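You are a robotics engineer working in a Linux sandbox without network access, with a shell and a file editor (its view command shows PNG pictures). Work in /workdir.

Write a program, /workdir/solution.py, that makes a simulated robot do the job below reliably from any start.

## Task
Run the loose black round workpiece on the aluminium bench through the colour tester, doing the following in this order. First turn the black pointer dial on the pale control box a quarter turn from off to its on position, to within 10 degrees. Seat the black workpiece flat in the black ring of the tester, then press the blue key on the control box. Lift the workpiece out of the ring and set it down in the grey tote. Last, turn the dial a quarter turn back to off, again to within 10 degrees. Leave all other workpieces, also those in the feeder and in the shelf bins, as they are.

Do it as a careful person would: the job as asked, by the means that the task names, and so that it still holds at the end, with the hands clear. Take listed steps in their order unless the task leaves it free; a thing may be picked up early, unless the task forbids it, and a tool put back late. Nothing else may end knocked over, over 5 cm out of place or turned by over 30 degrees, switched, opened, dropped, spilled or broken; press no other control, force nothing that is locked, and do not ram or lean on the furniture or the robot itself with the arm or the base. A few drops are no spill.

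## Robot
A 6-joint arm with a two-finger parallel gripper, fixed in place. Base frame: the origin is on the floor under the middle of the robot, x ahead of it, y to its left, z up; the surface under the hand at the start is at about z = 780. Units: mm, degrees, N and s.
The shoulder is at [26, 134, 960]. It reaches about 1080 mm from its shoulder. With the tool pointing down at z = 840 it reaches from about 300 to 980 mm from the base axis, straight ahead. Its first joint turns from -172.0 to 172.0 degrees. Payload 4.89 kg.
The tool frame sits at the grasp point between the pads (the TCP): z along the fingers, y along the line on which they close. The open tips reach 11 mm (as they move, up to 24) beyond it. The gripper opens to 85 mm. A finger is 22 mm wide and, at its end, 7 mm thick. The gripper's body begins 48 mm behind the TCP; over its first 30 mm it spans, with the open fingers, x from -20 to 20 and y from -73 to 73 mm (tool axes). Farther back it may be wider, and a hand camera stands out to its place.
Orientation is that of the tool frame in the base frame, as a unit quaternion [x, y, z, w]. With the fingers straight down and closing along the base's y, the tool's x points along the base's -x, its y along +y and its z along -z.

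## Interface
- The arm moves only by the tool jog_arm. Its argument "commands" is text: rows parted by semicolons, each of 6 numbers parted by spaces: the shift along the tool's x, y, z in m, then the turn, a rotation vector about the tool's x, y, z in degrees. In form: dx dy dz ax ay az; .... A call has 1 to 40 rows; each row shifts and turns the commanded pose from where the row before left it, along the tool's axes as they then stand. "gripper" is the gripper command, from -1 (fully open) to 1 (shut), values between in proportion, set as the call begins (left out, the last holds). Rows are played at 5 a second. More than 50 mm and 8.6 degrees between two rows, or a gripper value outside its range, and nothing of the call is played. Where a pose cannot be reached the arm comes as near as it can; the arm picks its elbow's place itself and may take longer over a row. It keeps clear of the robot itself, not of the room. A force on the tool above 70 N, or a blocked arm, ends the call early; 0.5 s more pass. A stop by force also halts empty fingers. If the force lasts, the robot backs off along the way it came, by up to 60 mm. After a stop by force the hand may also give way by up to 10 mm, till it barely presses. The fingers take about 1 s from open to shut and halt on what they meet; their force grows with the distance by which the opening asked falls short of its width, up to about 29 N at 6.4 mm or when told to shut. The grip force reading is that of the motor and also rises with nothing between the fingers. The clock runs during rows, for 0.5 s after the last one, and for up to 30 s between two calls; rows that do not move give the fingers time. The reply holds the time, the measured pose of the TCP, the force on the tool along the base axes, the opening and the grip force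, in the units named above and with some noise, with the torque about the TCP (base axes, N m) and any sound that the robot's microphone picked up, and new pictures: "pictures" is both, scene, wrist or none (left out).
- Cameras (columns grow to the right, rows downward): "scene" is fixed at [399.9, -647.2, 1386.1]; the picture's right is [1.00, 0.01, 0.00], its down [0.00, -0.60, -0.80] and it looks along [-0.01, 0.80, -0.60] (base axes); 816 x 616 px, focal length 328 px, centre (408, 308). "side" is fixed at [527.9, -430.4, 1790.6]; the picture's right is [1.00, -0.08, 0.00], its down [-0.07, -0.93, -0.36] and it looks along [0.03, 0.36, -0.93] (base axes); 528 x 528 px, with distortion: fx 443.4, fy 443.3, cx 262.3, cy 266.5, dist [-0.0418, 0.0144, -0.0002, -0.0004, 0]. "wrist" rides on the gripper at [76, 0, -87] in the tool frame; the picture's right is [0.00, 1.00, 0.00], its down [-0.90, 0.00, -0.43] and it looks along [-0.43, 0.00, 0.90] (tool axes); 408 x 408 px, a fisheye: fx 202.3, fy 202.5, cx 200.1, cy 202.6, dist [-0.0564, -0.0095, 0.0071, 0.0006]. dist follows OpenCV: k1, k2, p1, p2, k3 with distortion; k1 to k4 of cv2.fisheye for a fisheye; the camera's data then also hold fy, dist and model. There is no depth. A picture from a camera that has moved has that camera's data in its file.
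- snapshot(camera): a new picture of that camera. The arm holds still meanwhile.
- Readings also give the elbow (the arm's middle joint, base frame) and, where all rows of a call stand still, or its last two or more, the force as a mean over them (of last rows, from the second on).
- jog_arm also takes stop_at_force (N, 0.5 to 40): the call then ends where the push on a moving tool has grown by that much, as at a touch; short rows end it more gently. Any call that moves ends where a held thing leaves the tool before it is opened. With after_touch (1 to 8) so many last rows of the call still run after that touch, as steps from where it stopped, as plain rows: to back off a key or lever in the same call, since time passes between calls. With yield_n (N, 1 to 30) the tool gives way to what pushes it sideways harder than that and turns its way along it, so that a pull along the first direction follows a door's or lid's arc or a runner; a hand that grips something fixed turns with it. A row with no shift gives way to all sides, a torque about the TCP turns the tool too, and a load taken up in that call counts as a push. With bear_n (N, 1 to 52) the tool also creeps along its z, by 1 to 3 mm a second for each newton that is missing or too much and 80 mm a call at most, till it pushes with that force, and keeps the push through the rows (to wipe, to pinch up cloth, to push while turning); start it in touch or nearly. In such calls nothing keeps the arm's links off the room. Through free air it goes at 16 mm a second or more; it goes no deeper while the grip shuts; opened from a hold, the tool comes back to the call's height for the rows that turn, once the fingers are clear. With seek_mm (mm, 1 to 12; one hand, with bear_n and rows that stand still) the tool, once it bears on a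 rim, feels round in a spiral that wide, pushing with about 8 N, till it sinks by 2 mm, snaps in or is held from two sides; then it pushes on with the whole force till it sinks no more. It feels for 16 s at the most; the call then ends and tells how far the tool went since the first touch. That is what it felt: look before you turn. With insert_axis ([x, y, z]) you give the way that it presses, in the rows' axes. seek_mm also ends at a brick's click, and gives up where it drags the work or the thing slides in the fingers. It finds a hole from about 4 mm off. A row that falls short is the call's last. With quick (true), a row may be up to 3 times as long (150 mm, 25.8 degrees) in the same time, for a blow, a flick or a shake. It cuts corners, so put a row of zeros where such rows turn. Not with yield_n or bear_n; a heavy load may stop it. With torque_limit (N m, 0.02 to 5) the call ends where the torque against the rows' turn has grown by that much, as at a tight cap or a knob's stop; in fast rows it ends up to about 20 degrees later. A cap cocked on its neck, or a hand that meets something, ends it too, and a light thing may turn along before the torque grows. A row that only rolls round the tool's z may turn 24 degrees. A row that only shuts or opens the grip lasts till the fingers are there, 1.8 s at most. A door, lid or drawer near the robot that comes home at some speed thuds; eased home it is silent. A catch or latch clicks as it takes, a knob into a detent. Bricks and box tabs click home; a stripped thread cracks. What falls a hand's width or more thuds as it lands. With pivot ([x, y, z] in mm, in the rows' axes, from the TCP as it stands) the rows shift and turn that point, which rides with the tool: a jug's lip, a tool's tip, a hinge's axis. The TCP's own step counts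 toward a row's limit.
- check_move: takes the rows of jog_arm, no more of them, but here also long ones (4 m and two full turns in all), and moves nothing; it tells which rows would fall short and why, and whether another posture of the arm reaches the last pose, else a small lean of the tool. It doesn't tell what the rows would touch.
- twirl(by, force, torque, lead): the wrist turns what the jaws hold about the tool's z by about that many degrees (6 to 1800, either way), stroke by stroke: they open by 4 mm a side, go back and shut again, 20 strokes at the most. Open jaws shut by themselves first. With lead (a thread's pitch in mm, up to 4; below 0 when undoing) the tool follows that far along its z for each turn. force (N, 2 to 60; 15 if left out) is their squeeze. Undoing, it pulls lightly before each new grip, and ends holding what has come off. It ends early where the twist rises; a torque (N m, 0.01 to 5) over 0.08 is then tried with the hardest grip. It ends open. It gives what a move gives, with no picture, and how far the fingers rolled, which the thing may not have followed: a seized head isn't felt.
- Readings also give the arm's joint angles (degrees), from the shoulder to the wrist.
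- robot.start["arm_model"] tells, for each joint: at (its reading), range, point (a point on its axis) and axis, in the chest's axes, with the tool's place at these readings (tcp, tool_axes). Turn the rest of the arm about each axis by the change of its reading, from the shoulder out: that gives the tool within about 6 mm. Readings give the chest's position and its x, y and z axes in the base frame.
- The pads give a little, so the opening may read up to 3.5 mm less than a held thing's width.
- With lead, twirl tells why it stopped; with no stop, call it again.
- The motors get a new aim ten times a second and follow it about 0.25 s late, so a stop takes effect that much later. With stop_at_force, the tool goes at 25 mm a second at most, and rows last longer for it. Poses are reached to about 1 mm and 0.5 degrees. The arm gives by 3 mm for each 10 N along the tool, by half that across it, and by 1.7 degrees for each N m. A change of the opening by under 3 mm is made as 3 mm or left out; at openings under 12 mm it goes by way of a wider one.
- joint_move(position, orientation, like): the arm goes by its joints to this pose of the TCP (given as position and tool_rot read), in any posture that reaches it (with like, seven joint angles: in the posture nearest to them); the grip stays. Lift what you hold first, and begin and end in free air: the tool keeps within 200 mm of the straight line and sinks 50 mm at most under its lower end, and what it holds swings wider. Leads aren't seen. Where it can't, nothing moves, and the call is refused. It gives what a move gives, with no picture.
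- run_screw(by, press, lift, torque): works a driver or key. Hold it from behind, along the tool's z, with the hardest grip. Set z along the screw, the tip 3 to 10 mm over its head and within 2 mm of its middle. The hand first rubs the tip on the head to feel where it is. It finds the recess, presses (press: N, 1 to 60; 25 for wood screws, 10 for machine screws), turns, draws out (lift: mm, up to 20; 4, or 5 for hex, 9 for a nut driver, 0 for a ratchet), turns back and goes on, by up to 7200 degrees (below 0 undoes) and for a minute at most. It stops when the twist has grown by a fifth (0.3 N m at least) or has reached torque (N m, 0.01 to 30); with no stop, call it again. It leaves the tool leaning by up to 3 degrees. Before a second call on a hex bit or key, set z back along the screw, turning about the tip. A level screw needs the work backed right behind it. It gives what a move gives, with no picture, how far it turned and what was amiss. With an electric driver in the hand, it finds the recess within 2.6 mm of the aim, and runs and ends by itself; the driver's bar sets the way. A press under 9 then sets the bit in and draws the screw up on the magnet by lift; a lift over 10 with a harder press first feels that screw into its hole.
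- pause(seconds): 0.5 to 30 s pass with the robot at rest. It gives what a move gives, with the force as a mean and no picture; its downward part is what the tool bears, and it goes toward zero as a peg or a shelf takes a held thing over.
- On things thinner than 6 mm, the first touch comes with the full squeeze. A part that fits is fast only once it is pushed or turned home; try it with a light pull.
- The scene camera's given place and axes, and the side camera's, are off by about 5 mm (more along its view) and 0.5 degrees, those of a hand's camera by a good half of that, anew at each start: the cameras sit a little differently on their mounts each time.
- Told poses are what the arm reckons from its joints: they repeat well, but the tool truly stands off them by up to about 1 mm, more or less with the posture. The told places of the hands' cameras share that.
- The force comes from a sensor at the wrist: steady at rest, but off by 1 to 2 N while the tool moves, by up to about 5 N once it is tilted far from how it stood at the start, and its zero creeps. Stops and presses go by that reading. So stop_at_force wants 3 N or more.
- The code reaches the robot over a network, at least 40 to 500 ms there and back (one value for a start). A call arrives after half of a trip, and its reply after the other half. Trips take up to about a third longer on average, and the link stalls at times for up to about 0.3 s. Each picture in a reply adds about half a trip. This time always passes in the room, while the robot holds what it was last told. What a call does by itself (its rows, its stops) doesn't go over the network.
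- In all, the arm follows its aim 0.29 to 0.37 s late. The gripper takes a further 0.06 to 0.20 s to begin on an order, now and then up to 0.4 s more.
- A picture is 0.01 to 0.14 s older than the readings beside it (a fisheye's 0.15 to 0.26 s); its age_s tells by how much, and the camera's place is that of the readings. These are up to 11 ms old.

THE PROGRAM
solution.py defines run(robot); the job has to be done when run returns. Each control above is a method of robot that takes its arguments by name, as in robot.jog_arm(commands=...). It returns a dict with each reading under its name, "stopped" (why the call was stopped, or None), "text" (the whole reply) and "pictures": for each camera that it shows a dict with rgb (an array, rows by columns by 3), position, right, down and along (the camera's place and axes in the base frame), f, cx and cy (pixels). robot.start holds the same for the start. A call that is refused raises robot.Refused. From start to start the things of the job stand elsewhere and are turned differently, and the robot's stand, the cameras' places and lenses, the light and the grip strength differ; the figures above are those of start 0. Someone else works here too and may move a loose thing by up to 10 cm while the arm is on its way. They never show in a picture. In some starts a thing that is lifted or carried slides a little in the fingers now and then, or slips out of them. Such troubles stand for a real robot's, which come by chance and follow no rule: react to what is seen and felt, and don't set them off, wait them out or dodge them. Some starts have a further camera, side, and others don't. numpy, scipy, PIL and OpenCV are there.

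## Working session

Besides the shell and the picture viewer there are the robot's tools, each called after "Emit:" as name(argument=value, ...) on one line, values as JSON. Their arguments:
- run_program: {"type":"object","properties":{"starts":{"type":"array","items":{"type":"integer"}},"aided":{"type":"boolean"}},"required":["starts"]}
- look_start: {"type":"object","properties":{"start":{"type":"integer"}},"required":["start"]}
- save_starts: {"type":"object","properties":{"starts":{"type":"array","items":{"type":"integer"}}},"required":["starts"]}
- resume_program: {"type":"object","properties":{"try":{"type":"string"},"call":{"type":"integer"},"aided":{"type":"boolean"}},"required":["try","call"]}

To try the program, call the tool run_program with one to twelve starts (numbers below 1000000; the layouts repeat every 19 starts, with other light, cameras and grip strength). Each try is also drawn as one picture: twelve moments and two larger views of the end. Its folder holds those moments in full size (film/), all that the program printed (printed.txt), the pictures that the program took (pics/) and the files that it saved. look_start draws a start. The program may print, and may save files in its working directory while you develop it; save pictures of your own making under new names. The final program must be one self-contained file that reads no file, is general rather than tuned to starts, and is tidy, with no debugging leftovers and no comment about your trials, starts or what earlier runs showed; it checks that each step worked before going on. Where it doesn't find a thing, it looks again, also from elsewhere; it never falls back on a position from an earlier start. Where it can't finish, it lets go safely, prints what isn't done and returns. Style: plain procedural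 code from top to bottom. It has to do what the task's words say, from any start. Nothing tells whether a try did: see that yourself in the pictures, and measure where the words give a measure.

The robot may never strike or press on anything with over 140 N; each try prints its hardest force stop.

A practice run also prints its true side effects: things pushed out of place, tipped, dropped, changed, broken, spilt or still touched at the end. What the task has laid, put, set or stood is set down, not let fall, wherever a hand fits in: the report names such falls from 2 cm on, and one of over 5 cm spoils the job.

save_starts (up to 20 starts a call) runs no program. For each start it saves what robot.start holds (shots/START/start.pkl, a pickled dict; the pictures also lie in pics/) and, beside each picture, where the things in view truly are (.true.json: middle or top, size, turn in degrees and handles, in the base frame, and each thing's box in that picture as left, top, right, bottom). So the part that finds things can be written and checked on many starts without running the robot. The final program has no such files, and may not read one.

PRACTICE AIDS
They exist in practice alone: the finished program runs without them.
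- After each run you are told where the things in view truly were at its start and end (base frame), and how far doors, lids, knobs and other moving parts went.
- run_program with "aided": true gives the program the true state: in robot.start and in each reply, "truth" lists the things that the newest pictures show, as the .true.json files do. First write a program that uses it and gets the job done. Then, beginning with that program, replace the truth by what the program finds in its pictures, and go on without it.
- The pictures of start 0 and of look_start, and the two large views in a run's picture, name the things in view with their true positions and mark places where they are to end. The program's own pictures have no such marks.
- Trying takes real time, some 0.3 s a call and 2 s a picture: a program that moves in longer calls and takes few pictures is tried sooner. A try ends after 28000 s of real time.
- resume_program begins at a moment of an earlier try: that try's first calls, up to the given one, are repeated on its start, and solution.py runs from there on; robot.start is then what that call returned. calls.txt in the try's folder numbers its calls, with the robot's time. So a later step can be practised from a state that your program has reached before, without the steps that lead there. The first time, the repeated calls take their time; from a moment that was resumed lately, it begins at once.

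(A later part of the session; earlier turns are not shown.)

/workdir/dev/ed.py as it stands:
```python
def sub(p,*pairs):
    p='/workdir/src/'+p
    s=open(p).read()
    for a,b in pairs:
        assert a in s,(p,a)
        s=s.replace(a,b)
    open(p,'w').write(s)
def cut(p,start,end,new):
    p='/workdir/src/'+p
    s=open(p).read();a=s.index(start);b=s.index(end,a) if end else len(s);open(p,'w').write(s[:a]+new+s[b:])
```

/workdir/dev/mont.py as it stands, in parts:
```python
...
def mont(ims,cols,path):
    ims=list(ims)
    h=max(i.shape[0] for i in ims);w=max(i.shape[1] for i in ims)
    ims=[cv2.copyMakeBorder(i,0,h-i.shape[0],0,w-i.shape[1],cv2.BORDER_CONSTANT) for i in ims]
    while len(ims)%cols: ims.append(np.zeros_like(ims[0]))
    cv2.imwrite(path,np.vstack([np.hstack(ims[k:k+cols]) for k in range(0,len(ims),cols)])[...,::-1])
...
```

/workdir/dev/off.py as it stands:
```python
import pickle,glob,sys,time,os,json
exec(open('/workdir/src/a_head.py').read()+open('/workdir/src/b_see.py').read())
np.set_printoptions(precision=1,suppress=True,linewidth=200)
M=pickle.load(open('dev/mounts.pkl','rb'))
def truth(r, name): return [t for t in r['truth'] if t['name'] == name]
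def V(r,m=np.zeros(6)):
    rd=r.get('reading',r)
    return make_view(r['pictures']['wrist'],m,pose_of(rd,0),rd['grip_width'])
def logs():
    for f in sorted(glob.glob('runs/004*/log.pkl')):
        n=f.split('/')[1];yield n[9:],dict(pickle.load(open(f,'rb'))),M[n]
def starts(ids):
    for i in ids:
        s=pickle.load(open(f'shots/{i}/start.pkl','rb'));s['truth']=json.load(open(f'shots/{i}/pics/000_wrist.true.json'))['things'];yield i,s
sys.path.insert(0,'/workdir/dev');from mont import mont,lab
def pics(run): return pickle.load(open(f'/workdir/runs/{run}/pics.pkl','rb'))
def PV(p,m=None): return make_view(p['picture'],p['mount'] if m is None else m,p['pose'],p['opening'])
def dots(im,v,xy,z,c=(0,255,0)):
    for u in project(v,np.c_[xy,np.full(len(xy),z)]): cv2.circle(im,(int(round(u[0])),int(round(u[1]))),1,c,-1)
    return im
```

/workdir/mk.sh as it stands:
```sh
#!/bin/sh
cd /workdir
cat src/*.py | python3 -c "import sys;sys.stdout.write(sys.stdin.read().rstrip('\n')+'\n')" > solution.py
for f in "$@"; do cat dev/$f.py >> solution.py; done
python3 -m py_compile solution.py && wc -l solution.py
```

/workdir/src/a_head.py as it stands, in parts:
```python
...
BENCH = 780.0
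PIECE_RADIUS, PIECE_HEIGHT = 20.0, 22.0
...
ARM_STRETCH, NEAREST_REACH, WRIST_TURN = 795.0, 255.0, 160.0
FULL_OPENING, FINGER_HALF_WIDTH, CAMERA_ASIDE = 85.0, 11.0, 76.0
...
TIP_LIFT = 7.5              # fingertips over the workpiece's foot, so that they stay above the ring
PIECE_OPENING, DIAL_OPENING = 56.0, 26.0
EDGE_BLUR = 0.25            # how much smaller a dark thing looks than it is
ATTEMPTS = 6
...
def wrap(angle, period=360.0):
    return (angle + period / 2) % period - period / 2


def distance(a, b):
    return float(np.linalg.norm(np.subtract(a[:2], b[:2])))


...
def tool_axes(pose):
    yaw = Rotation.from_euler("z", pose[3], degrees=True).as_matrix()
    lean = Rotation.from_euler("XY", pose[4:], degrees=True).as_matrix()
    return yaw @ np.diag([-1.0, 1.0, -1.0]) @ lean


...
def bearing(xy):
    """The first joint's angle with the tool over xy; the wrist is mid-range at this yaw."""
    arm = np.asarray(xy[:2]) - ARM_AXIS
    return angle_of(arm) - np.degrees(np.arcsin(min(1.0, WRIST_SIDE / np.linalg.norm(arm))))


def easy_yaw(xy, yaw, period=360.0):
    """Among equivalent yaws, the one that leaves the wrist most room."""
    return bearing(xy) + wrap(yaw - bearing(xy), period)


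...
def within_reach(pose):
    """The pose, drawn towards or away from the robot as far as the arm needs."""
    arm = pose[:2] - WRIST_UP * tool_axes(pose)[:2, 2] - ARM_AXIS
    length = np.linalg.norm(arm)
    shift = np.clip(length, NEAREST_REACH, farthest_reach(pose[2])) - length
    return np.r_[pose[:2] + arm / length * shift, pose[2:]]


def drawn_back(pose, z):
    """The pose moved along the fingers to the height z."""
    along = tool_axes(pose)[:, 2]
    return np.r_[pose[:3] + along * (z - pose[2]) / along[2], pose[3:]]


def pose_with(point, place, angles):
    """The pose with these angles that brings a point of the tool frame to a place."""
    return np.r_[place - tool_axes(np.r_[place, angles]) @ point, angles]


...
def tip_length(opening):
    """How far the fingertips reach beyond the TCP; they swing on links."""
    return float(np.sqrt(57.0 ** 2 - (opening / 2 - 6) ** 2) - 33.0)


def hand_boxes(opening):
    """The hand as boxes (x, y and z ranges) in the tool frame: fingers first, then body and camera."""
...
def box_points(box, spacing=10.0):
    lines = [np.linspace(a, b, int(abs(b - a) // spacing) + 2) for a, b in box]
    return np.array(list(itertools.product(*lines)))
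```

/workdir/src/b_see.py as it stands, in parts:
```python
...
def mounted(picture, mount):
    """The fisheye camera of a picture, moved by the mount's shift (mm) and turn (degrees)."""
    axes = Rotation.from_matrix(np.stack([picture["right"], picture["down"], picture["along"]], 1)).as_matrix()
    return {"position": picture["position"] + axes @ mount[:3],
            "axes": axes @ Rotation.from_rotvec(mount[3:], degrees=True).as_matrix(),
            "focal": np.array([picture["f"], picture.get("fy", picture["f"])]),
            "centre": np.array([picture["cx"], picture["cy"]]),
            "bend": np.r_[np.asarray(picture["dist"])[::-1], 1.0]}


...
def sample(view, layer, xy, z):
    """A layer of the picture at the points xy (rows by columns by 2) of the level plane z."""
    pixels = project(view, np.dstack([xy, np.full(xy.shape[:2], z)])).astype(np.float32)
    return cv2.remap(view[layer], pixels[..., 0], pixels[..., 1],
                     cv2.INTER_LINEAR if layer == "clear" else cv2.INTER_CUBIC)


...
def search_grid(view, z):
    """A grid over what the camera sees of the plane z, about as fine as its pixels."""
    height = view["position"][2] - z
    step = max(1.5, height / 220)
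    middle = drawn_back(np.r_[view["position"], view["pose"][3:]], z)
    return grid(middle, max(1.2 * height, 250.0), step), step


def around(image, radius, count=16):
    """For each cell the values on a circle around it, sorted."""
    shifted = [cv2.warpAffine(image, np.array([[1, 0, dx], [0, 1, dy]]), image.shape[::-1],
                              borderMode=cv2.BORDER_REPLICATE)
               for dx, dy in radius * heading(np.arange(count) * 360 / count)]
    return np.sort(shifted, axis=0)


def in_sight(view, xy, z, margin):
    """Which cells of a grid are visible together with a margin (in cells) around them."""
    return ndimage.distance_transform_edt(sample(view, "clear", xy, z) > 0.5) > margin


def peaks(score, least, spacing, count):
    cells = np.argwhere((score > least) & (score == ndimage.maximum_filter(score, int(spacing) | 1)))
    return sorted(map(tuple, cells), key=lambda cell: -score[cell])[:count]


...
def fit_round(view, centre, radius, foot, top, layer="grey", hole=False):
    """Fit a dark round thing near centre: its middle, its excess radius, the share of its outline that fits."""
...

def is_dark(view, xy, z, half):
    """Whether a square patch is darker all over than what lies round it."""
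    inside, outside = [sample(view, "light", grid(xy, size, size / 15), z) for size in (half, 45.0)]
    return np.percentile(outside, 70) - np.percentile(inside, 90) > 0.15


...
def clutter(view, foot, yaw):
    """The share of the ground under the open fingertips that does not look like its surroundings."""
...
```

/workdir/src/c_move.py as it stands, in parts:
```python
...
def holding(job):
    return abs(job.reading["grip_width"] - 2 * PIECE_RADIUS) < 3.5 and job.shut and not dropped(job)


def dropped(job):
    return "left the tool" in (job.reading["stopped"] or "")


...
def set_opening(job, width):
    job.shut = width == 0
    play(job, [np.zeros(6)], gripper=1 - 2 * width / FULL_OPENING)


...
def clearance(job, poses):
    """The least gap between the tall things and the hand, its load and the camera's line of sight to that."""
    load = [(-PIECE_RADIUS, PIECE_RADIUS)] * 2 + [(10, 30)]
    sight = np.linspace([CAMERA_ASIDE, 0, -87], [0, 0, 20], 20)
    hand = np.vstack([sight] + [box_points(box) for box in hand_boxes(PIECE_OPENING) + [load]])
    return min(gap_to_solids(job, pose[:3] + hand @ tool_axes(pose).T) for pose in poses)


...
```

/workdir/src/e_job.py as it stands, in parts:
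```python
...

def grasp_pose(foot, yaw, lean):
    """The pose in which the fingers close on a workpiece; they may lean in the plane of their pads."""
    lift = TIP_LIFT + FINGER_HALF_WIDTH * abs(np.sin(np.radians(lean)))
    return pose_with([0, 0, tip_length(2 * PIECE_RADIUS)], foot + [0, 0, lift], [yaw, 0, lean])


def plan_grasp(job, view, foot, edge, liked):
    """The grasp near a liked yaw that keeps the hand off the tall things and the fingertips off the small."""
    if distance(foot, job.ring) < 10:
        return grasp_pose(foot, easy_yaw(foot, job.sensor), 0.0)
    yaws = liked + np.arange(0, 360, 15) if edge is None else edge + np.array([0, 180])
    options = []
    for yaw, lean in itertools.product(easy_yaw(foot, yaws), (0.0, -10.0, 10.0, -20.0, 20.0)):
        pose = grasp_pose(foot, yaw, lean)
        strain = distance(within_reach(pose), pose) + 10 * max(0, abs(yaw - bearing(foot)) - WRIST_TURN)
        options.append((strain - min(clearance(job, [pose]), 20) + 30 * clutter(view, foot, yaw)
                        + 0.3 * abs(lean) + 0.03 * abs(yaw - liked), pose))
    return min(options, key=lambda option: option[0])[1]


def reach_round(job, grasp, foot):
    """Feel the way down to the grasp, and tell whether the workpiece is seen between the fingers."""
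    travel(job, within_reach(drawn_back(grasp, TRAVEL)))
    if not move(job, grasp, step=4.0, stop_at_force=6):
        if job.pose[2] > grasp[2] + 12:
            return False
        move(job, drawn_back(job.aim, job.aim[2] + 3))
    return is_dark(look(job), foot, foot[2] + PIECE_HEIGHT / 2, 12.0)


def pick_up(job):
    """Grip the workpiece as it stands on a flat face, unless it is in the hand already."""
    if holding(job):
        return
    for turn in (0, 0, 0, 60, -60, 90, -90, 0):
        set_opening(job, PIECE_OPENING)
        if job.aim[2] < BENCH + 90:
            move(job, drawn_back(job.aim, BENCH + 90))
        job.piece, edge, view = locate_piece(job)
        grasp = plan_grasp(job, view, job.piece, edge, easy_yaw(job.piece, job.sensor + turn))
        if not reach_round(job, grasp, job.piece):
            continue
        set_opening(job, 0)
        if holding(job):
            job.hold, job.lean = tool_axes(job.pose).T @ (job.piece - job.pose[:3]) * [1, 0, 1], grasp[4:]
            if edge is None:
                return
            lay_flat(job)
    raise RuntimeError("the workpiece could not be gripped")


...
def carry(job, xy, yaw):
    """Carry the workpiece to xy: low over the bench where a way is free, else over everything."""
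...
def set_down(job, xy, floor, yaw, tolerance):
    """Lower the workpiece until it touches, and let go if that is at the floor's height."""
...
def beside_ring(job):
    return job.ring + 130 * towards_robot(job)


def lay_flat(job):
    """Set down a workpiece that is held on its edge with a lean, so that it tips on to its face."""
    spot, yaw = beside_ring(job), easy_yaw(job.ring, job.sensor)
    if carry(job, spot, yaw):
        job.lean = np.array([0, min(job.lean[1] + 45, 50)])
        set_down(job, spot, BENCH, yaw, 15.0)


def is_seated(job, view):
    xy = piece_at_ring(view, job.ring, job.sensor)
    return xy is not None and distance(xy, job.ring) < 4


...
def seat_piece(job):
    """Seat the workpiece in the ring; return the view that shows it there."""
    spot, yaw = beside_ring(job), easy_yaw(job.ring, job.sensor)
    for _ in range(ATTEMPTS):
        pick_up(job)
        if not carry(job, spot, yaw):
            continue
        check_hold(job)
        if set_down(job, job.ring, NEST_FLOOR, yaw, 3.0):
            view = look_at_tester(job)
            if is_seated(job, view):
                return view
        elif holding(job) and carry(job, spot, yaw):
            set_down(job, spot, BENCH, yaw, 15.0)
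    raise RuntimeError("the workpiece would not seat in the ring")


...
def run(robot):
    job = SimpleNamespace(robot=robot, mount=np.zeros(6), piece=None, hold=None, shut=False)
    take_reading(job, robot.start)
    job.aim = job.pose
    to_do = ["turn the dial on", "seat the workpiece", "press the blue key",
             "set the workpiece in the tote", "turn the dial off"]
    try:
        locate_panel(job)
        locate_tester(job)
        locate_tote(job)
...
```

Emit:
run_program(starts=[2,7,9,10], aided=true)

```text
start 2: the program ran to its end; ended at 415 s after 182 calls; force stops 0; side effects: none; picture: runs/010_start2/film.png
truly, at the start (base frame, mm): main switch middle [822.0, -268.0, 845.0], turned to 0.0 degrees (shut 0.0, open 90.0); round workpiece middle [562.0, -36.0, 791.0], turned 153.0 degrees; tester nest top [825.0, -60.0, 790.0], turned -90.0 degrees; TEST key middle [820.0, -366.0, 837.0], slid to -0.0 (shut 0.0, open 2.0); crate top [380.0, -352.0, 784.0], turned -92.0 degrees; grey tote middle [380.0, -352.0, 840.0], turned -92.0 degrees; marker cap middle [625.0, -319.0, 789.0], turned -93.0 degrees
truly, at the end (base frame, mm): main switch middle [822.0, -268.0, 845.0], turned to 0.0 degrees (shut 0.0, open 90.0); round workpiece middle [380.0, -372.0, 795.0], turned -153.0 degrees; tester nest top [825.0, -60.0, 790.0], turned -90.0 degrees; TEST key middle [820.0, -366.0, 837.0], slid to -0.0 (shut 0.0, open 2.0); crate top [380.0, -352.0, 784.0], turned -92.0 degrees; grey tote middle [380.0, -352.0, 840.0], turned -92.0 degrees; marker cap middle [625.0, -319.0, 789.0], turned -93.0 degrees; sponge middle [670.0, -410.0, 796.0]; marker cap middle [625.0, -281.0, 789.0], turned -87.0 degrees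; blue ink marker middle [678.0, -322.0, 787.0], turned -93.0 degrees; red ink marker middle [678.0, -278.0, 787.0], turned -87.0 degrees; emergency stop button middle [825.0, -418.0, 859.0], slid to 0.0 (shut 0.0, open 6.0)
truly, parts that move: main switch turns from 0 (shut) to 90 (open) degrees: 0 at the start, 0 to 0 on the way, 0 at the end; TEST key slides from 0 (shut) to 2 (open) mm: -0 at the start, -0 to -0 on the way, -0 at the end; FEED key slides from 0 (shut) to 2 (open) mm: -0 at the start, -0 to -0 on the way, -0 at the end; emergency stop button slides from 0 (shut) to 6 (open) mm: 0 at the start, 0 to 0 on the way, 0 at the end; feeder pusher slides from 0 (shut) to 75 (open) mm: 0 at the start, 0 to 0 on the way, 0 at the end; top bench drawer unit drawer slides from 0 (shut) to 455 (open) mm: 0 at the start, 0 to 0 on the way, 0 at the end

start 7: the program ran to its end; ended at 317 s after 156 calls; force stops 0; side effects: none; picture: runs/010_start7/film.png
truly, at the start (base frame, mm): main switch middle [772.0, -268.0, 845.0], turned to 0.0 degrees (shut 0.0, open 90.0); round workpiece middle [512.0, 297.0, 791.0], turned -111.0 degrees; tester nest top [775.0, -60.0, 790.0], turned -90.0 degrees; TEST key middle [770.0, -366.0, 837.0], slid to -0.0 (shut 0.0, open 2.0); crate top [342.0, -129.0, 784.0], turned 80.0 degrees; grey tote middle [342.0, -129.0, 840.0], turned 80.0 degrees; pen test card middle [628.0, -120.0, 780.0], turned -88.0 degrees; marker cap middle [575.0, -281.0, 789.0], turned -87.0 degrees; marker cap middle [602.0, 60.0, 787.0], turned -83.0 degrees; red ink marker middle [628.0, -278.0, 787.0], turned -87.0 degrees; marker cap middle [575.0, -319.0, 789.0], turned -93.0 degrees
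truly, at the end (base frame, mm): main switch middle [772.0, -268.0, 845.0], turned to 0.0 degrees (shut 0.0, open 90.0); round workpiece middle [338.0, -150.0, 795.0], turned 1.0 degrees; tester nest top [775.0, -60.0, 790.0], turned -90.0 degrees; TEST key middle [770.0, -366.0, 837.0], slid to -0.0 (shut 0.0, open 2.0); crate top [342.0, -129.0, 784.0], turned 80.0 degrees; grey tote middle [342.0, -129.0, 840.0], turned 80.0 degrees; marker cap middle [575.0, -281.0, 789.0], turned -87.0 degrees; marker cap middle [575.0, -319.0, 789.0], turned -93.0 degrees; red ink marker middle [628.0, -278.0, 787.0], turned -87.0 degrees; pen test card middle [629.0, -120.0, 780.0], turned -89.0 degrees; blue ink marker middle [628.0, -322.0, 787.0], turned -93.0 degrees; sponge middle [620.0, -410.0, 796.0]; marker cap middle [602.0, 60.0, 787.0], turned -83.0 degrees; FEED key middle [770.0, -325.0, 837.0], slid to -0.0 (shut 0.0, open 2.0)
truly, parts that move: main switch turns from 0 (shut) to 90 (open) degrees: 0 at the start, 0 to 0 on the way, 0 at the end; TEST key slides from 0 (shut) to 2 (open) mm: -0 at the start, -0 to -0 on the way, -0 at the end; FEED key slides from 0 (shut) to 2 (open) mm: -0 at the start, -0 to -0 on the way, -0 at the end; emergency stop button slides from 0 (shut) to 6 (open) mm: 0 at the start, 0 to 0 on the way, 0 at the end; feeder pusher slides from 0 (shut) to 75 (open) mm: 0 at the start, 0 to 0 on the way, 0 at the end; clip handle turns from -1 (shut) to 23 (open) degrees: -1.1 at the start, -1.1 to -1.1 on the way, -1.1 at the end

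start 9: the program ran to its end; ended at 280 s after 140 calls; force stops 0; side effects: none; picture: runs/010_start9/film.png
truly, at the start (base frame, mm): main switch middle [822.0, -268.0, 845.0], turned to 0.0 degrees (shut 0.0, open 90.0); round workpiece middle [427.0, 156.0, 791.0], turned 136.0 degrees; tester nest top [825.0, -60.0, 790.0], turned -90.0 degrees; TEST key middle [820.0, -366.0, 837.0], slid to -0.0 (shut 0.0, open 2.0); crate top [441.0, -279.0, 784.0], turned 107.0 degrees; grey tote middle [441.0, -279.0, 840.0], turned 107.0 degrees; marker cap middle [625.0, -281.0, 789.0], turned -87.0 degrees; marker cap middle [625.0, -319.0, 789.0], turned -93.0 degrees
truly, at the end (base frame, mm): main switch middle [822.0, -268.0, 845.0], turned to 0.0 degrees (shut 0.0, open 90.0); round workpiece middle [449.0, -298.0, 795.0], turned -178.0 degrees; tester nest top [825.0, -60.0, 790.0], turned -90.0 degrees; TEST key middle [820.0, -366.0, 837.0], slid to -0.0 (shut 0.0, open 2.0); crate top [441.0, -279.0, 784.0], turned 107.0 degrees; grey tote middle [441.0, -279.0, 840.0], turned 107.0 degrees; marker cap middle [625.0, -319.0, 789.0], turned -93.0 degrees; marker cap middle [625.0, -281.0, 789.0], turned -87.0 degrees; sponge middle [670.0, -410.0, 796.0]; blue ink marker middle [678.0, -322.0, 787.0], turned -93.0 degrees; red ink marker middle [678.0, -278.0, 787.0], turned -87.0 degrees; emergency stop button middle [825.0, -418.0, 859.0], slid to 0.0 (shut 0.0, open 6.0); FEED key middle [820.0, -325.0, 837.0], slid to -0.0 (shut 0.0, open 2.0); pen test card middle [678.0, -120.0, 780.0], turned -88.0 degrees
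truly, parts that move: main switch turns from 0 (shut) to 90 (open) degrees: 0 at the start, 0 to 0 on the way, 0 at the end; TEST key slides from 0 (shut) to 2 (open) mm: -0 at the start, -0 to -0 on the way, -0 at the end; FEED key slides from 0 (shut) to 2 (open) mm: -0 at the start, -0 to -0 on the way, -0 at the end; emergency stop button slides from 0 (shut) to 6 (open) mm: 0 at the start, 0 to 0 on the way, 0 at the end; feeder pusher slides from 0 (shut) to 75 (open) mm: 0 at the start, 0 to 0 on the way, 0 at the end; top bench drawer unit drawer slides from 0 (shut) to 455 (open) mm: 0 at the start, 0 to 0 on the way, 0 at the end

start 10: the program ran to its end; ended at 535 s after 259 calls; force stops 0; side effects: piece black was dropped, not set down; round workpiece was let fall 15 cm into its place; picture: runs/010_start10/film.png
truly, at the start (base frame, mm): main switch middle [772.0, -318.0, 845.0], turned to 0.0 degrees (shut 0.0, open 90.0); round workpiece middle [447.0, -121.0, 791.0], turned 43.0 degrees; tester nest top [775.0, -110.0, 790.0], turned -90.0 degrees; TEST key middle [770.0, -416.0, 837.0], slid to -0.0 (shut 0.0, open 2.0); crate top [377.0, -365.0, 784.0], turned 71.0 degrees; grey tote middle [377.0, -365.0, 840.0], turned 71.0 degrees; marker cap middle [575.0, -331.0, 789.0], turned -87.0 degrees; marker cap middle [575.0, -369.0, 789.0], turned -93.0 degrees; red ink marker middle [628.0, -328.0, 787.0], turned -87.0 degrees; blue ink marker middle [628.0, -372.0, 787.0], turned -93.0 degrees; pen test card middle [628.0, -170.0, 780.0], turned -88.0 degrees; sponge middle [620.0, -460.0, 796.0]; FEED key middle [770.0, -375.0, 837.0], slid to -0.0 (shut 0.0, open 2.0)
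truly, at the end (base frame, mm): main switch middle [772.0, -318.0, 845.0], turned to 0.0 degrees (shut 0.0, open 90.0); round workpiece middle [509.0, -233.0, 800.0], turned -72.0 degrees; tester nest top [775.0, -110.0, 790.0], turned -90.0 degrees; TEST key middle [770.0, -416.0, 837.0], slid to -0.0 (shut 0.0, open 2.0); crate top [377.0, -365.0, 784.0], turned 71.0 degrees; marker cap middle [575.0, -331.0, 789.0], turned -87.0 degrees; grey tote middle [377.0, -365.0, 840.0], turned 71.0 degrees; marker cap middle [575.0, -369.0, 789.0], turned -93.0 degrees; pen test card middle [629.0, -170.0, 780.0], turned -88.0 degrees; red ink marker middle [628.0, -328.0, 787.0], turned -87.0 degrees; blue ink marker middle [628.0, -372.0, 787.0], turned -93.0 degrees; round workpiece middle [495.0, -30.0, 791.0], turned -90.0 degrees; sponge middle [620.0, -460.0, 796.0]; FEED key middle [770.0, -375.0, 837.0], slid to -0.0 (shut 0.0, open 2.0); marker cap middle [602.0, 10.0, 787.0], turned -83.0 degrees; emergency stop button middle [775.0, -468.0, 859.0], slid to 0.0 (shut 0.0, open 6.0)
truly, parts that move: main switch turns from 0 (shut) to 90 (open) degrees: 0 at the start, 0 to 0 on the way, 0 at the end; TEST key slides from 0 (shut) to 2 (open) mm: -0 at the start, -0 to -0 on the way, -0 at the end; FEED key slides from 0 (shut) to 2 (open) mm: -0 at the start, -0 to -0 on the way, -0 at the end; emergency stop button slides from 0 (shut) to 6 (open) mm: 0 at the start, 0 to 0 on the way, 0 at the end; feeder pusher slides from 0 (shut) to 75 (open) mm: 0 at the start, 0 to 0 on the way, 0 at the end
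Stopped: the workpiece could not be gripped.
Not done: set the workpiece in the tote.
```

```bash
cd /workdir && for s in 2 7 9 10; do echo == $s; grep -E 'DROPPED|piece_on_edge|plan_grasp|lay_flat|< set_down|< reach_round False|left the tool' runs/010_start$s/trace.txt | sed 's/^ *//' | cut -c1-150 | grep -vE 'piece_on_edge.*None' | head -48; done
```

```text
== 2
plan_grasp view#12 [561.3 -35.3 780. ] None = [561.3 -35.3 809.8 -92.    0.    0. ] [0.3s]
DROPPED at [824.9 -60.3 846.7] true [([737.0, -56.0, 800.0], 90)]
piece_on_edge view#16 [734.9 -53.2] 780.00 = ([735.8 -54.3],174.00) [0.1s]
plan_grasp view#16 [735.8 -54.3 780. ] 174.00 = [735.8 -54.3 809.8  -6.    0.    0. ] [0.0s]
> lay_flat 
< set_down True
plan_grasp view#19 [693.7 -84.  780. ] None = [693.7 -84.  809.8 -92.    0.    0. ] [0.4s]
DROPPED at [ 492.8 -244.1  964.4] true [([563.0, -191.0, 800.0], 90)]
piece_on_edge view#27 [ 566.2 -191.6] 780.00 = ([ 562.8 -189.4],147.00) [0.1s]
plan_grasp view#27 [ 562.8 -189.4  780. ] 147.00 = [ 562.8 -189.4  809.8  -33.     0.     0. ] [0.0s]
> lay_flat 
< set_down True
plan_grasp view#30 [693.7 -83.4 780. ] None = [693.7 -83.4 809.8 -92.    0.    0. ] [0.5s]
DROPPED at [824.5 -59.  846.7] true [([757.0, -61.0, 791.0], 1)]
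plan_grasp view#34 [756.3 -60.7 780. ] None = [756.3 -60.7 809.8 -32.    0.    0. ] [0.3s]
DROPPED at [ 421.3 -312.3  964.3] true [([585.0, -264.0, 791.0], 180)]
plan_grasp view#37 [ 583.9 -262.6  780. ] None = [ 583.9 -262.6  809.8  -77.     0.     0. ] [0.4s]
DROPPED at [794.9 -57.  846. ] true [([714.0, -57.0, 792.0], 180)]
plan_grasp view#41 [713.3 -55.8 780. ] None = [713.3 -55.8 809.8 -92.    0.    0. ] [0.4s]
DROPPED at [ 561.1 -180.6  964.9] true [([623.0, -123.0, 792.0], 180)]
plan_grasp view#44 [ 623.2 -122.3  780. ] None = [ 623.2 -122.3  809.8  -92.     0.     0. ] [0.4s]
< set_down True
== 7
plan_grasp view#12 [511.4 296.7 780. ] None = [511.4 296.7 809.8 -18.    0.    0. ] [0.4s]
DROPPED at [774.2 -60.7 847. ] true [([676.0, -63.0, 800.0], 90)]
piece_on_edge view#16 [673.3 -61.6] 780.00 = ([675.4 -64. ],114.00) [0.1s]
plan_grasp view#16 [675.4 -64.  780. ] 114.00 = [675.4 -64.  809.8 -66.    0.    0. ] [0.0s]
> lay_flat 
< set_down True
plan_grasp view#19 [642.6 -83.  780. ] None = [642.6 -83.  809.8 -93.    0.    0. ] [0.4s]
DROPPED at [562.9 -74.5 964.4] true [([642.0, -54.0, 792.0], 0)]
plan_grasp view#22 [642.3 -54.4 780. ] None = [642.3 -54.4 809.8 -93.    0.    0. ] [0.3s]
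DROPPED at [741.3 -59.  846.8] true [([663.0, -55.0, 792.0], 0)]
plan_grasp view#26 [662.4 -55.4 780. ] None = [662.4 -55.4 809.8 -93.    0.    0. ] [0.4s]
DROPPED at [496.7 -90.8 963.9] true [([588.0, -67.0, 792.0], 0)]
plan_grasp view#29 [587.5 -68.2 780. ] None = [587.5 -68.2 809.8 -93.    0.    0. ] [0.5s]
DROPPED at [747.3 -59.6 846. ] true [([681.0, -55.0, 792.0], 0)]
plan_grasp view#33 [680.4 -54.8 780. ] None = [680.4 -54.8 809.8 -93.    0.    0. ] [0.3s]
DROPPED at [475.9 -95.9 965.1] true [([615.0, -42.0, 792.0], 0)]
plan_grasp view#36 [614.5 -41.7 780. ] None = [614.5 -41.7 809.8 -93.    0.    0. ] [0.5s]
< set_down True
== 9
plan_grasp view#12 [427.6 156.7 780. ] None = [427.6 156.7 809.8 -91.    0.    0. ] [0.4s]
DROPPED at [794.7 -58.5 846.6] true [([725.0, -59.0, 792.0], 0)]
plan_grasp view#16 [725.1 -58.  780. ] None = [725.1 -58.  809.8 -91.    0.    0. ] [0.6s]
DROPPED at [ 487.5 -238.3  964.3] true [([632.0, -226.0, 792.0], 0)]
plan_grasp view#19 [ 631.6 -225.7  780. ] None = [ 631.6 -225.7  809.8  -91.     0.     0. ] [0.3s]
DROPPED at [802.4 -59.6 848. ] true [([733.0, -59.0, 792.0], 0)]
plan_grasp view#23 [733.8 -58.4 780. ] None = [733.8 -58.4 809.8 -91.    0.    0. ] [0.4s]
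DROPPED at [ 535. -198.  965.] true [([599.0, -139.0, 791.0], 1)]
plan_grasp view#26 [ 600.  -138.8  780. ] None = [ 600.  -138.8  809.8 -121.     0.     0. ] [0.4s]
DROPPED at [825.2 -60.1 847.5] true [([735.0, -59.0, 792.0], 0)]
plan_grasp view#30 [735.1 -58.5 780. ] None = [735.1 -58.5 809.8 -91.    0.    0. ] [0.4s]
DROPPED at [ 645.1 -100.3  964.5] true [([688.0, -63.0, 792.0], 0)]
plan_grasp view#33 [689.  -62.9 780. ] None = [689.  -62.9 809.8 -91.    0.    0. ] [0.4s]
< set_down True
== 10
plan_grasp view#12 [ 446.8 -121.8  780. ] None = [ 446.8 -121.8  809.8  -92.     0.     0. ] [0.5s]
DROPPED at [ 742.3 -111.9  846.8] true [([685.0, -108.0, 792.0], 0)]
plan_grasp view#16 [ 684.4 -108.7  780. ] None = [ 684.4 -108.7  809.8  -92.     0.     0. ] [0.5s]
DROPPED at [ 431.5 -311.8  965.2] true [([555.0, -244.0, 800.0], 91)]
piece_on_edge view#25 [ 558.8 -239.9] 780.00 = ([ 555.2 -243.8],159.00) [0.1s]
plan_grasp view#25 [ 555.2 -243.8  780. ] 159.00 = [ 555.2 -243.8  809.8  -21.     0.     0. ] [0.0s]
> lay_flat 
< set_down True
plan_grasp view#28 [ 642.1 -136.7  780. ] None = [ 642.1 -136.7  809.8  -92.     0.     0. ] [0.4s]
DROPPED at [ 744.8 -110.1  846.8] true [([683.0, -102.0, 792.0], 0)]
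plan_grasp view#32 [ 682.6 -102.7  780. ] None = [ 682.6 -102.7  809.8  -92.     0.     0. ] [0.4s]
DROPPED at [ 437.8 -305.5  964.8] true [([560.0, -179.0, 792.0], 0)]
plan_grasp view#35 [ 559.1 -179.9  780. ] None = [ 559.1 -179.9  809.8  -92.     0.     0. ] [0.4s]
DROPPED at [ 739.7 -109.5  847.8] true [([655.0, -104.0, 792.0], 0)]
plan_grasp view#39 [ 654.7 -104.9  780. ] None = [ 654.7 -104.9  809.8  -92.     0.     0. ] [0.4s]
DROPPED at [ 457.5 -286.   965.6] true [([509.0, -233.0, 800.0], 90)]
piece_on_edge view#49 [ 512.7 -234.4] 780.00 = ([ 509.2 -233.4],18.00) [0.1s]
plan_grasp view#49 [ 509.2 -233.4  780. ] 18.00 = [ 509.2 -233.4  809.8 -162.     0.     0. ] [0.0s]
< reach_round False
piece_on_edge view#57 [ 512.2 -234.6] 780.00 = ([ 508.7 -233.6],18.00) [0.1s]
plan_grasp view#57 [ 508.7 -233.6  780. ] 18.00 = [ 508.7 -233.6  809.8 -162.     0.     0. ] [0.0s]
< reach_round False
piece_on_edge view#60 [ 511.4 -235.6] 780.00 = ([ 508.6 -233.4],18.00) [0.1s]
plan_grasp view#60 [ 508.6 -233.4  780. ] 18.00 = [ 508.6 -233.4  809.8 -162.     0.     0. ] [0.0s]
< reach_round False
piece_on_edge view#62 [ 512.  -234.1] 780.00 = ([ 508.5 -233.1],18.00) [0.1s]
plan_grasp view#62 [ 508.5 -233.1  780. ] 18.00 = [ 508.5 -233.1  809.8   18.     0.     0. ] [0.0s]
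< reach_round False
piece_on_edge view#64 [ 511.4 -236.2] 780.00 = ([ 508.3 -233. ],18.00) [0.1s]
plan_grasp view#64 [ 508.3 -233.   780. ] 18.00 = [ 508.3 -233.   809.8 -162.     0.     0. ] [0.0s]
< reach_round False
piece_on_edge view#71 [ 512.2 -234.4] 780.00 = ([ 508.7 -233.5],18.00) [0.1s]
plan_grasp view#71 [ 508.7 -233.5  780. ] 18.00 = [ 508.7 -233.5  809.8   18.     0.     0. ] [0.0s]
< reach_round False
piece_on_edge view#79 [ 511.5 -235.3] 780.00 = ([ 508.6 -233.1],18.00) [0.1s]
plan_grasp view#79 [ 508.6 -233.1  780. ] 18.00 = [ 508.6 -233.1  809.8 -162.     0.     0. ] [0.1s]
< reach_round False
piece_on_edge view#82 [ 510.3 -237.9] 780.00 = ([ 508.8 -233.1],18.00) [0.1s]
plan_grasp view#82 [ 508.8 -233.1  780. ] 18.00 = [ 508.8 -233.1  809.8 -162.     0.     0. ] [0.0s]
< reach_round False
```

```bash
cd /workdir && awk '/view#49/,/look #51/' runs/010_start10/trace.txt | cut -c1-220 | head -20; awk '/look #39/,/look #49/' runs/010_start10/trace.txt | grep -E 'find_pieces|true' | cut -c1-250; python3 - <<'E'
exec(open('dev/off.py').read())
P=pics('010_start10')
mont([lab(P[i]['picture']['rgb'],i) for i in (40,49,50,58,63,61)],3,'v/m.png')
E
```

```text
      flat_piece view#49 [ 512.7 -234.4] 780.00 = None [0.0s]
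      piece_on_edge view#49 [ 512.7 -234.4] 780.00 = ([ 509.2 -233.4],18.00) [0.1s]
    < locate_piece ([ 509.2 -233.4  780. ],18.00,view#49)
    plan_grasp view#49 [ 509.2 -233.4  780. ] 18.00 = [ 509.2 -233.4  809.8 -162.     0.     0. ] [0.0s]
    > reach_round  [ 509.2 -233.4  809.8 -162.     0.     0. ] [ 509.2 -233.4  780. ]
      c163 t333 [ 509.4 -233.1  964.7 -162.1   -0.2   -0. ] w 55.9 F [0.7, -0.7, 0.7]  
      c164 t338 [ 509.7 -234.   880.5 -162.1   -0.2   -0. ] w 55.9 F [0.2, -0.2, 1.0]  stopped in row 23: the force on the tool changed by as much as was asked; the commanded po
    < reach_round False
    c165 t339 [ 509.7 -234.   880.5 -162.1   -0.2   -0. ] w 55.9 F [0.2, -0.3, 0.5]  
    > locate_piece 
      c166 t343 [ 564.9 -284.4 1035.3  -42.9   -0.2    0.1] w 55.9 F [0.1, -0.3, 0.1]  
      look #50 true piece [509.0, -233.0, 800.0] 90
      find_pieces view#50 = ([ 432.7 -592.2],[ 768.3 -261. ]) [0.4s]
      c168 t347 [ 460.  -663.  1035.2  -68.7    0.2    0. ] w 55.9 F [0.2, -0.2, 0.3]  
      look #51 true piece [509.0, -233.0, 800.0] 90
    look #39 true piece [655.0, -104.0, 792.0] 0
    look #40 true piece [655.0, -104.0, 792.0] 0
DROPPED at [ 457.5 -286.   965.6] true [([509.0, -233.0, 800.0], 90)]
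      look #41 true piece [509.0, -233.0, 800.0] 90
      find_pieces view#41 = ([ 814.4 -323.5],[ 442.3 -617.7],[ 497.7 -264.2],[ 777.3 -251.3],[ 352.2 -229.6]) [0.3s]
      look #42 true piece [509.0, -233.0, 800.0] 90
      look #43 true piece [509.0, -233.0, 800.0] 90
      look #44 true piece [509.0, -233.0, 800.0] 90
      look #45 true piece [509.0, -233.0, 800.0] 90
      find_pieces view#45 = ([ 182. -208.],[124.5 -47.6],[ 349.2 -234.1],[ 489.3 -264. ]) [0.6s]
      look #46 true piece [509.0, -233.0, 800.0] 90
      look #47 true piece [509.0, -233.0, 800.0] 90
      look #48 true piece [509.0, -233.0, 800.0] 90
      find_pieces view#48 = ([ 512.7 -234.4],[137.7 -37.9],[ 775.7 -276.2],[ 181.4 -159.9]) [0.4s]
      look #49 true piece [509.0, -233.0, 800.0] 90
```

View /workdir/v/m.png

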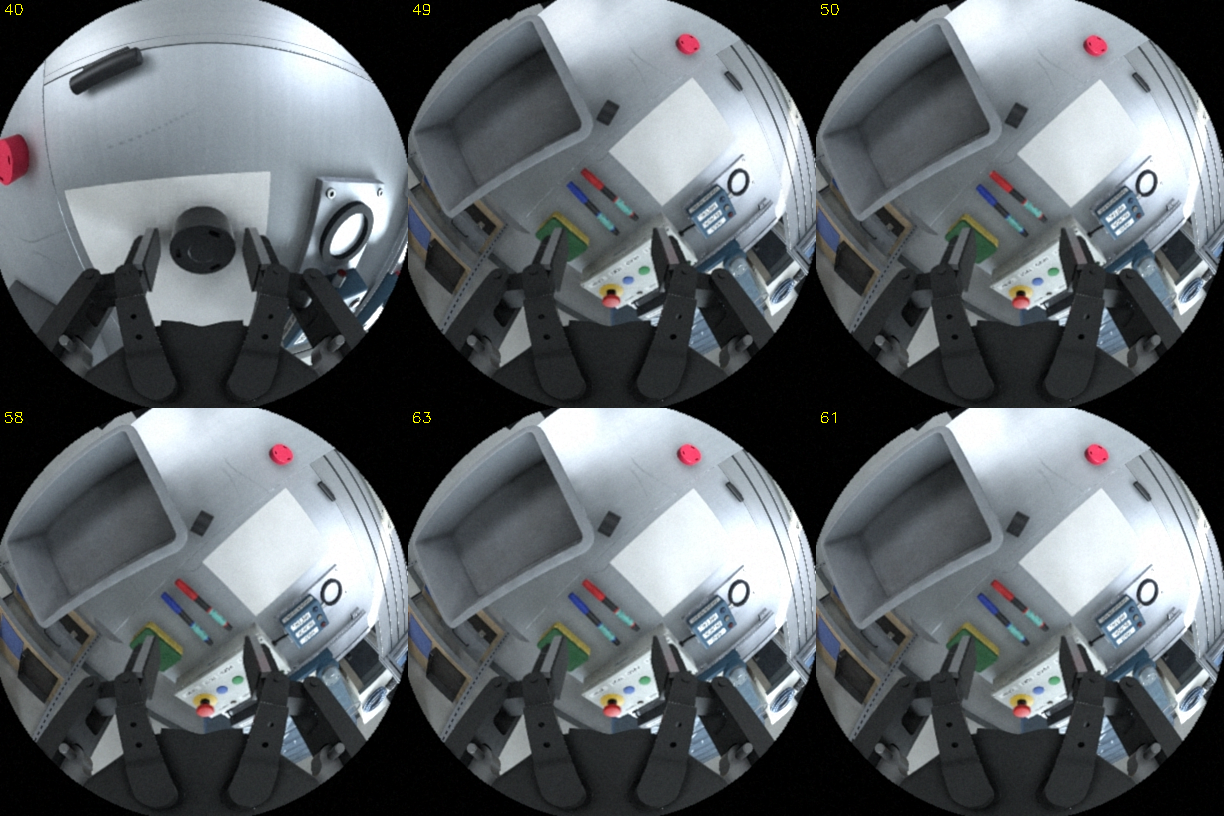

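```bash
cd /workdir && cat > dev/t10.py <<'E'
exec(open('dev/off.py').read())
import re
def cand(view,r_in,mode):
    z = BENCH + PIECE_HEIGHT / 2
    xy, step = search_grid(view, z)
    light = cv2.GaussianBlur(sample(view, "light", xy, z), (0, 0), 1.5 / step)
    colour = cv2.GaussianBlur(sample(view, "colour", xy, z), (0, 0), 5 / step)
    score = around(light, 31 / step)[4] - np.maximum(around(light, r_in / step)[13], around(light, 4 / step)[13])
    score = cv2.GaussianBlur(score, (0, 0), 2 / step) * in_sight(view, xy, z, 18 / step) * (colour < 0.35)
    found = []
    for cell in peaks(score, 0.12, 40 / step, 16):
        centre, excess, share = fit_round(view, xy[cell], PIECE_RADIUS, BENCH, BENCH + PIECE_HEIGHT)
        if mode==0:
            if share > 0.4 and abs(excess) < 6: found.append((share + min(score[cell], 0.5) - abs(excess) / 10, centre))
        else:
            rnd=share-abs(excess)/10
            found.append((max(rnd,0.3)+min(score[cell],0.5), centre if rnd>0.3 else xy[cell]))
    return [centre for _, centre in sorted(found, key=lambda entry: -entry[0])]
res={}
for d in sorted(glob.glob('runs/00[89]_*')+glob.glob('runs/010_*')):
    P=pics(d[5:]);T=open(d+'/trace.txt').read()
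    J=T[T.rindex('JOB'):]; ring=np.array(eval(re.search(r"'ring': array\((\[.*?\])",J).group(1)))
    for i in re.findall(r'find_pieces view#(\d+)',T):
        p=P[int(i)];b=[t for t in p['truth'] if t['name']=='round workpiece'][:1]
        if not b or b[0]['centre'][2]>810: continue
        v=PV(p)
        if distance(b[0]['centre'],v['position'])>300: continue
        o=[]
        for r_in,mode in ((11,0),(11,1),(8,1)):
            C=[c for c in cand(v,r_in,mode) if c[0]<ring[0]+100 and not(abs(c[0]-ring[0])<50 and c[1]<ring[1]+10) and np.hypot(*(c-[60,0]))>205]
            r=[k for k,c in enumerate(C) if distance(c,b[0]['centre'])<22];o.append(str(r[0]) if r else '-')
        res.setdefault((60<b[0]['tilt']<120),[]).append(''.join(o))
for k,v in res.items(): print(k,*v)
E
time python3 dev/t10.py
```

```text
False 000 000 000 000 000 000 000 000 000 000 000 000 000 000 000 000 000 000 000 000 000 000 000 000 000 000 000 000 000 000 000 000 000 000 000 000 000 000 000 000 000 000 000 000 000 000 000 000 000 000 000 000
True -11 -00 000 000 -35 000 000 000 000 002 000 000 000 000 000 001 000 001 001 000 000 000 002 212 -12 202 --1 --2 000 -21 -00 111 021 001 021 -22 -00 000 -21 -00 110 122 000 -10 -11 000 000
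real	1m52.953s
user	1m51.609s
sys	0m10.166s
```

```bash
cd /workdir && cat > /tmp/e.py <<'E'
exec(open('/workdir/dev/ed.py').read())
cut('b_see.py','    score = around(light, 31 / step)[4]','def is_dark','''    score = around(light, 31 / step)[4] - np.maximum(around(light, 10 / step)[13], around(light, 4 / step)[13])
    score = cv2.GaussianBlur(score, (0, 0), 2 / step) * in_sight(view, xy, z, 18 / step) * (colour < 0.35)
    found = []
    for cell in peaks(score, 0.12, 40 / step, 16):
        centre, excess, share = fit_round(view, xy[cell], PIECE_RADIUS, BENCH, BENCH + PIECE_HEIGHT)
        roundness = share - abs(excess) / 10
        found.append((max(roundness, 0.3) + min(score[cell], 0.5), centre if roundness > 0.3 else xy[cell]))
    return [centre for _, centre in sorted(found, key=lambda entry: -entry[0])]


''')
cut('e_job.py','def grasp_pose','def reach_round','''def grasp_pose(foot, yaw, lean=(0.0, 0.0)):
    """The pose in which the fingers close on a workpiece; the more they lean, the higher they stay."""
    lift = TIP_LIFT + np.abs(np.sin(np.radians(lean))) @ [PIECE_RADIUS, FINGER_HALF_WIDTH]
    return pose_with([0, 0, tip_length(2 * PIECE_RADIUS)], foot + [0, 0, lift], [yaw, *lean])


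def plan_grasp(job, view, foot, edge, liked):
    """The grasp near a liked yaw that keeps the hand off the tall things and the fingertips off the small."""
    if distance(foot, job.ring) < 10:
        return grasp_pose(foot, easy_yaw(foot, job.sensor))
    if edge is None:
        yaws, leans = liked + np.arange(0, 360, 15), itertools.product([0], LEANS)
    else:
        yaws, leans = edge + np.array([0, 180]), itertools.product(LEANS, [0, -20])
    options = []
    for yaw, lean in itertools.product(easy_yaw(foot, yaws), leans):
        pose = grasp_pose(foot, yaw, lean)
        strain = distance(within_reach(pose), pose) + 10 * max(0, abs(yaw - bearing(foot)) - WRIST_TURN)
        options.append((strain - min(clearance(job, [pose]), 20) + 30 * clutter(view, foot, yaw)
                        + 0.3 * np.abs(lean).sum() + 0.03 * abs(yaw - liked), pose))
    return min(options, key=lambda option: option[0])[1]


''')
sub('e_job.py',('job.lean = np.array([0, min(job.lean[1] + 45, 50)])','job.lean = np.array([0, job.lean[1] + 45])'))
sub('a_head.py',('EDGE_BLUR =','LEANS = (0, -10, 10, -20, 20)\nEDGE_BLUR ='))
E
python3 /tmp/e.py; python3 - <<'E'
exec(''.join(open(f'/workdir/src/{f}').read() for f in ('a_head.py','b_see.py','c_move.py','d_find.py','e_job.py')))
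np.set_printoptions(precision=1,suppress=True)
job=SimpleNamespace(key=np.array([770.,-416]),axis=90.,ring=np.array([775.,-110]),sensor=-92.,tote=np.array([377.,-365,71]))
foot=np.array([509.,-233,780])
for yaw in (18,-162):
  for lean in itertools.product(LEANS,[0,-20]):
    p=grasp_pose(foot,yaw,lean); print(yaw,lean,round(clearance(job,[p]),1), round(clearance(job,[drawn_back(p,z) for z in np.arange(p[2],965,10)]),1))
E
```

```text
18 (0, 0) -7.5 -7.5
18 (0, -20) -7.9 -8.0
18 (-10, 0) -8.0 -8.0
18 (-10, -20) -8.0 -8.0
18 (10, 0) -7.9 -8.0
18 (10, -20) -7.9 -8.0
18 (-20, 0) -7.8 -8.0
18 (-20, -20) -8.0 -8.0
18 (20, 0) -7.9 -8.0
18 (20, -20) -7.9 -8.0
-162 (0, 0) -7.6 -7.6
-162 (0, -20) -7.7 -7.7
-162 (-10, 0) -7.9 -8.0
-162 (-10, -20) -7.3 -7.3
-162 (10, 0) -8.0 -8.0
-162 (10, -20) -7.6 -7.8
-162 (-20, 0) -7.9 -8.0
-162 (-20, -20) -7.2 -7.2
-162 (20, 0) -7.8 -8.0
-162 (20, -20) -7.4 -7.8
```

```bash
cd /workdir && cat > /tmp/e.py <<'E'
exec(open('/workdir/dev/ed.py').read())
cut('e_job.py','def grasp_pose','def reach_round','''def grasp_pose(foot, yaw, lean):
    """The pose in which the fingers close on a workpiece; they may lean in the plane of their pads."""
    lift = TIP_LIFT + FINGER_HALF_WIDTH * abs(np.sin(np.radians(lean)))
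    return pose_with([0, 0, tip_length(2 * PIECE_RADIUS)], foot + [0, 0, lift], [yaw, 0, lean])


def by_faces(edge, yaw):
    """Whether fingers at this yaw close on the flat faces of a workpiece on its edge."""
    return edge is not None and abs(wrap(yaw - edge, 180)) > 45


def plan_grasp(job, view, foot, edge, liked):
    """The grasp near a liked yaw that keeps the hand off the tall things and the fingertips off the small."""
    if distance(foot, job.ring) < 10:
        return grasp_pose(foot, easy_yaw(foot, job.sensor), 0.0)
    yaws = liked + np.arange(0, 360, 15) if edge is None else edge + np.arange(0, 360, 90)
    options = []
    for yaw, lean in itertools.product(easy_yaw(foot, yaws), (0.0, -10.0, 10.0, -20.0, 20.0)):
        pose = grasp_pose(foot, yaw, lean)
        strain = distance(within_reach(pose), pose) + 10 * max(0, abs(yaw - bearing(foot)) - WRIST_TURN)
        options.append((strain - min(clearance(job, [pose]), 20) + 30 * clutter(view, foot, yaw)
                        + 10 * by_faces(edge, yaw) + 0.3 * abs(lean) + 0.03 * abs(yaw - liked), pose))
    return min(options, key=lambda option: option[0])[1]


''')
sub('e_job.py',('''        set_opening(job, 0)
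        if holding(job):
            job.hold, job.lean''','''        job.width = PIECE_HEIGHT if by_faces(edge, grasp[3]) else 2 * PIECE_RADIUS
        set_opening(job, 0)
        if holding(job):
            job.hold, job.lean'''),
('''    """Set down a workpiece that is held on its edge with a lean, so that it tips on to its face."""''',
'''    """Set a workpiece that is on its edge down in the open; if held by its round side, so that it tips flat."""'''),
('''        job.lean = np.array([0, job.lean[1] + 45])
''','''        if job.width > PIECE_HEIGHT:
            job.lean = np.array([0, job.lean[1] + (45 if job.lean[1] <= 0 else -45)])
'''),
('hold=None, shut=False)','hold=None, width=2 * PIECE_RADIUS, shut=False)'))
sub('c_move.py',('return abs(job.reading["grip_width"] - 2 * PIECE_RADIUS) < 3.5 and job.shut and not dropped(job)','return job.shut and abs(job.reading["grip_width"] - job.width) < 3.5 and not dropped(job)'))
sub('a_head.py',('LEANS = (0, -10, 10, -20, 20)\n',''))
E
python3 /tmp/e.py; python3 - <<'E'
exec(''.join(open(f'/workdir/src/{f}').read() for f in ('a_head.py','b_see.py','c_move.py','d_find.py','e_job.py')))
np.set_printoptions(precision=1,suppress=True)
job=SimpleNamespace(key=np.array([770.,-416]),axis=90.,ring=np.array([775.,-110]),sensor=-92.,tote=np.array([377.,-365,71]))
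foot=np.array([509.,-233,780])
for yaw in (108,-72):
  for lean in (0,-10,10,-20,20):
    p=grasp_pose(foot,yaw,lean); print(yaw,lean,round(clearance(job,[p]),1), round(clearance(job,[drawn_back(p,z) for z in np.arange(p[2],965,10)]),1))
# lowest point of the hand while tipping
for l in (45,35,25,-25,-35):
    p=pose_with([0,0,tip_length(40)-12.5],np.array([0,0,801.9]),[0,0,l]); print(l,[round((p[:3]+box_points(b)@tool_axes(p).T)[:,2].min()-780) for b in hand_boxes(56)])
E
grep -n "call.*\|DROPPED" runs/010_start10/trace.txt | tail -2; grep -B3 -A3 'DROPPED at \[ 457' runs/010_start10/trace.txt | cut -c1-150
```

```text
108 0 -7.9 -7.9
108 -10 -7.9 -8.0
108 10 -8.0 -8.0
108 -20 -8.0 -8.0
108 20 -7.9 -8.0
-72 0 -7.9 -7.9
-72 -10 -8.0 -8.0
-72 10 -7.9 -8.0
-72 -20 -7.9 -8.0
-72 20 -8.0 -8.0
45 [7, 28, 48, 7, 28, 48, 69, 46, 115]
35 [8, 33, 57, 8, 33, 57, 86, 64, 120]
25 [8, 38, 65, 8, 38, 65, 101, 81, 123]
-25 [8, 38, 65, 8, 38, 65, 101, 118, 65]
-35 [8, 33, 57, 8, 33, 57, 86, 114, 42]
232:DROPPED at [ 739.7 -109.5  847.8] true [([655.0, -104.0, 792.0], 0)]
263:DROPPED at [ 457.5 -286.   965.6] true [([509.0, -233.0, 800.0], 90)]
c141 t290 [ 529.9 -216.8  965.1  -91.9   -0.1    0.1] w 39.7 F [0.9, -0.2, -0.2]  
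c142 t292 [ 457.4 -285.8  965.7  -91.9   -0.1    0.1] w 51.6 F [0.9, -0.6, 0.5] thud 
c143 t294 [ 457.5 -286.   965.6  -91.9   -0.1    0.1] w 0.0 F [0.8, -0.4, 0.1]  
DROPPED at [ 457.5 -286.   965.6] true [([509.0, -233.0, 800.0], 90)]
> put_in_tote 
  > pick_up 
    c144 t296 [ 457.5 -286.   965.7  -91.9   -0.1    0.1] w 55.9 F [0.8, -0.3, 0.3]  
```

```bash
cd /workdir && cat > /tmp/e.py <<'E'
exec(open('/workdir/dev/ed.py').read())
cut('e_job.py','def by_faces','def reach_round','''def askew(edge, yaw):
    """How far fingers at this yaw are from closing squarely on the workpiece's round side."""
    return 0.0 if edge is None else abs(wrap(yaw - edge, 180))


def plan_grasp(job, view, foot, edge, liked):
    """The grasp near a liked yaw that keeps the hand off the tall things and the fingertips off the small."""
    if distance(foot, job.ring) < 10:
        return grasp_pose(foot, easy_yaw(foot, job.sensor), 0.0)
    yaws, options = (liked if edge is None else edge) + np.arange(0, 360, 15), []
    for yaw, lean in itertools.product(easy_yaw(foot, yaws), (0.0, -10.0, 10.0, -20.0, 20.0)):
        pose = grasp_pose(foot, yaw, lean)
        strain = distance(within_reach(pose), pose) + 10 * max(0, abs(yaw - bearing(foot)) - WRIST_TURN)
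        options.append((strain - min(clearance(job, [pose]), 20) + 30 * clutter(view, foot, yaw)
                        + min(askew(edge, yaw), 12) + 0.3 * abs(lean) + 0.03 * abs(yaw - liked), pose))
    return min(options, key=lambda option: option[0])[1]


''')
sub('e_job.py',('''        job.width = PIECE_HEIGHT if by_faces(edge, grasp[3]) else 2 * PIECE_RADIUS
        set_opening(job, 0)
''','''        set_opening(job, 0)
        square = askew(edge, grasp[3]) < 5
        job.width = 2 * PIECE_RADIUS if square else max(job.reading["grip_width"], PIECE_HEIGHT)
'''),
('            lay_flat(job)\n','            lay_aside(job, tip=square)\n'))
cut('e_job.py','def lay_flat','def is_seated','''def lay_aside(job, tip):
    """Set the workpiece down on open bench; with tip, leaning so that it falls from its edge on to a face."""
    spot, yaw = beside_ring(job), easy_yaw(job.ring, job.sensor)
    if carry(job, spot, yaw):
        if tip:
            job.lean = np.array([0, job.lean[1] + (45 if job.lean[1] <= 0 else -45)])
        set_down(job, spot, BENCH, yaw, 15.0)


''')
sub('e_job.py',('''        elif holding(job) and carry(job, spot, yaw):
            set_down(job, spot, BENCH, yaw, 15.0)
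''','''        elif holding(job):
            lay_aside(job, tip=False)
'''))
E
python3 /tmp/e.py; sed -i 's/lay_flat/lay_aside/' dev/harness.py; cat > dev/edge.py <<'E'
_ts0 = locate_tote
def locate_tote(job):
    _ts0(job); job.hold = np.zeros(3)
E
./mk.sh harness edge; sed -n 140,146p runs/010_start10/calls.txt
```

```text
1023 solution.py
140 273.9 s jog_arm
141 282.6 s jog_arm
142 282.8 s snapshot
143 284.2 s jog_arm
144 286.0 s jog_arm
145 287.3 s jog_arm
146 289.9 s jog_arm
```

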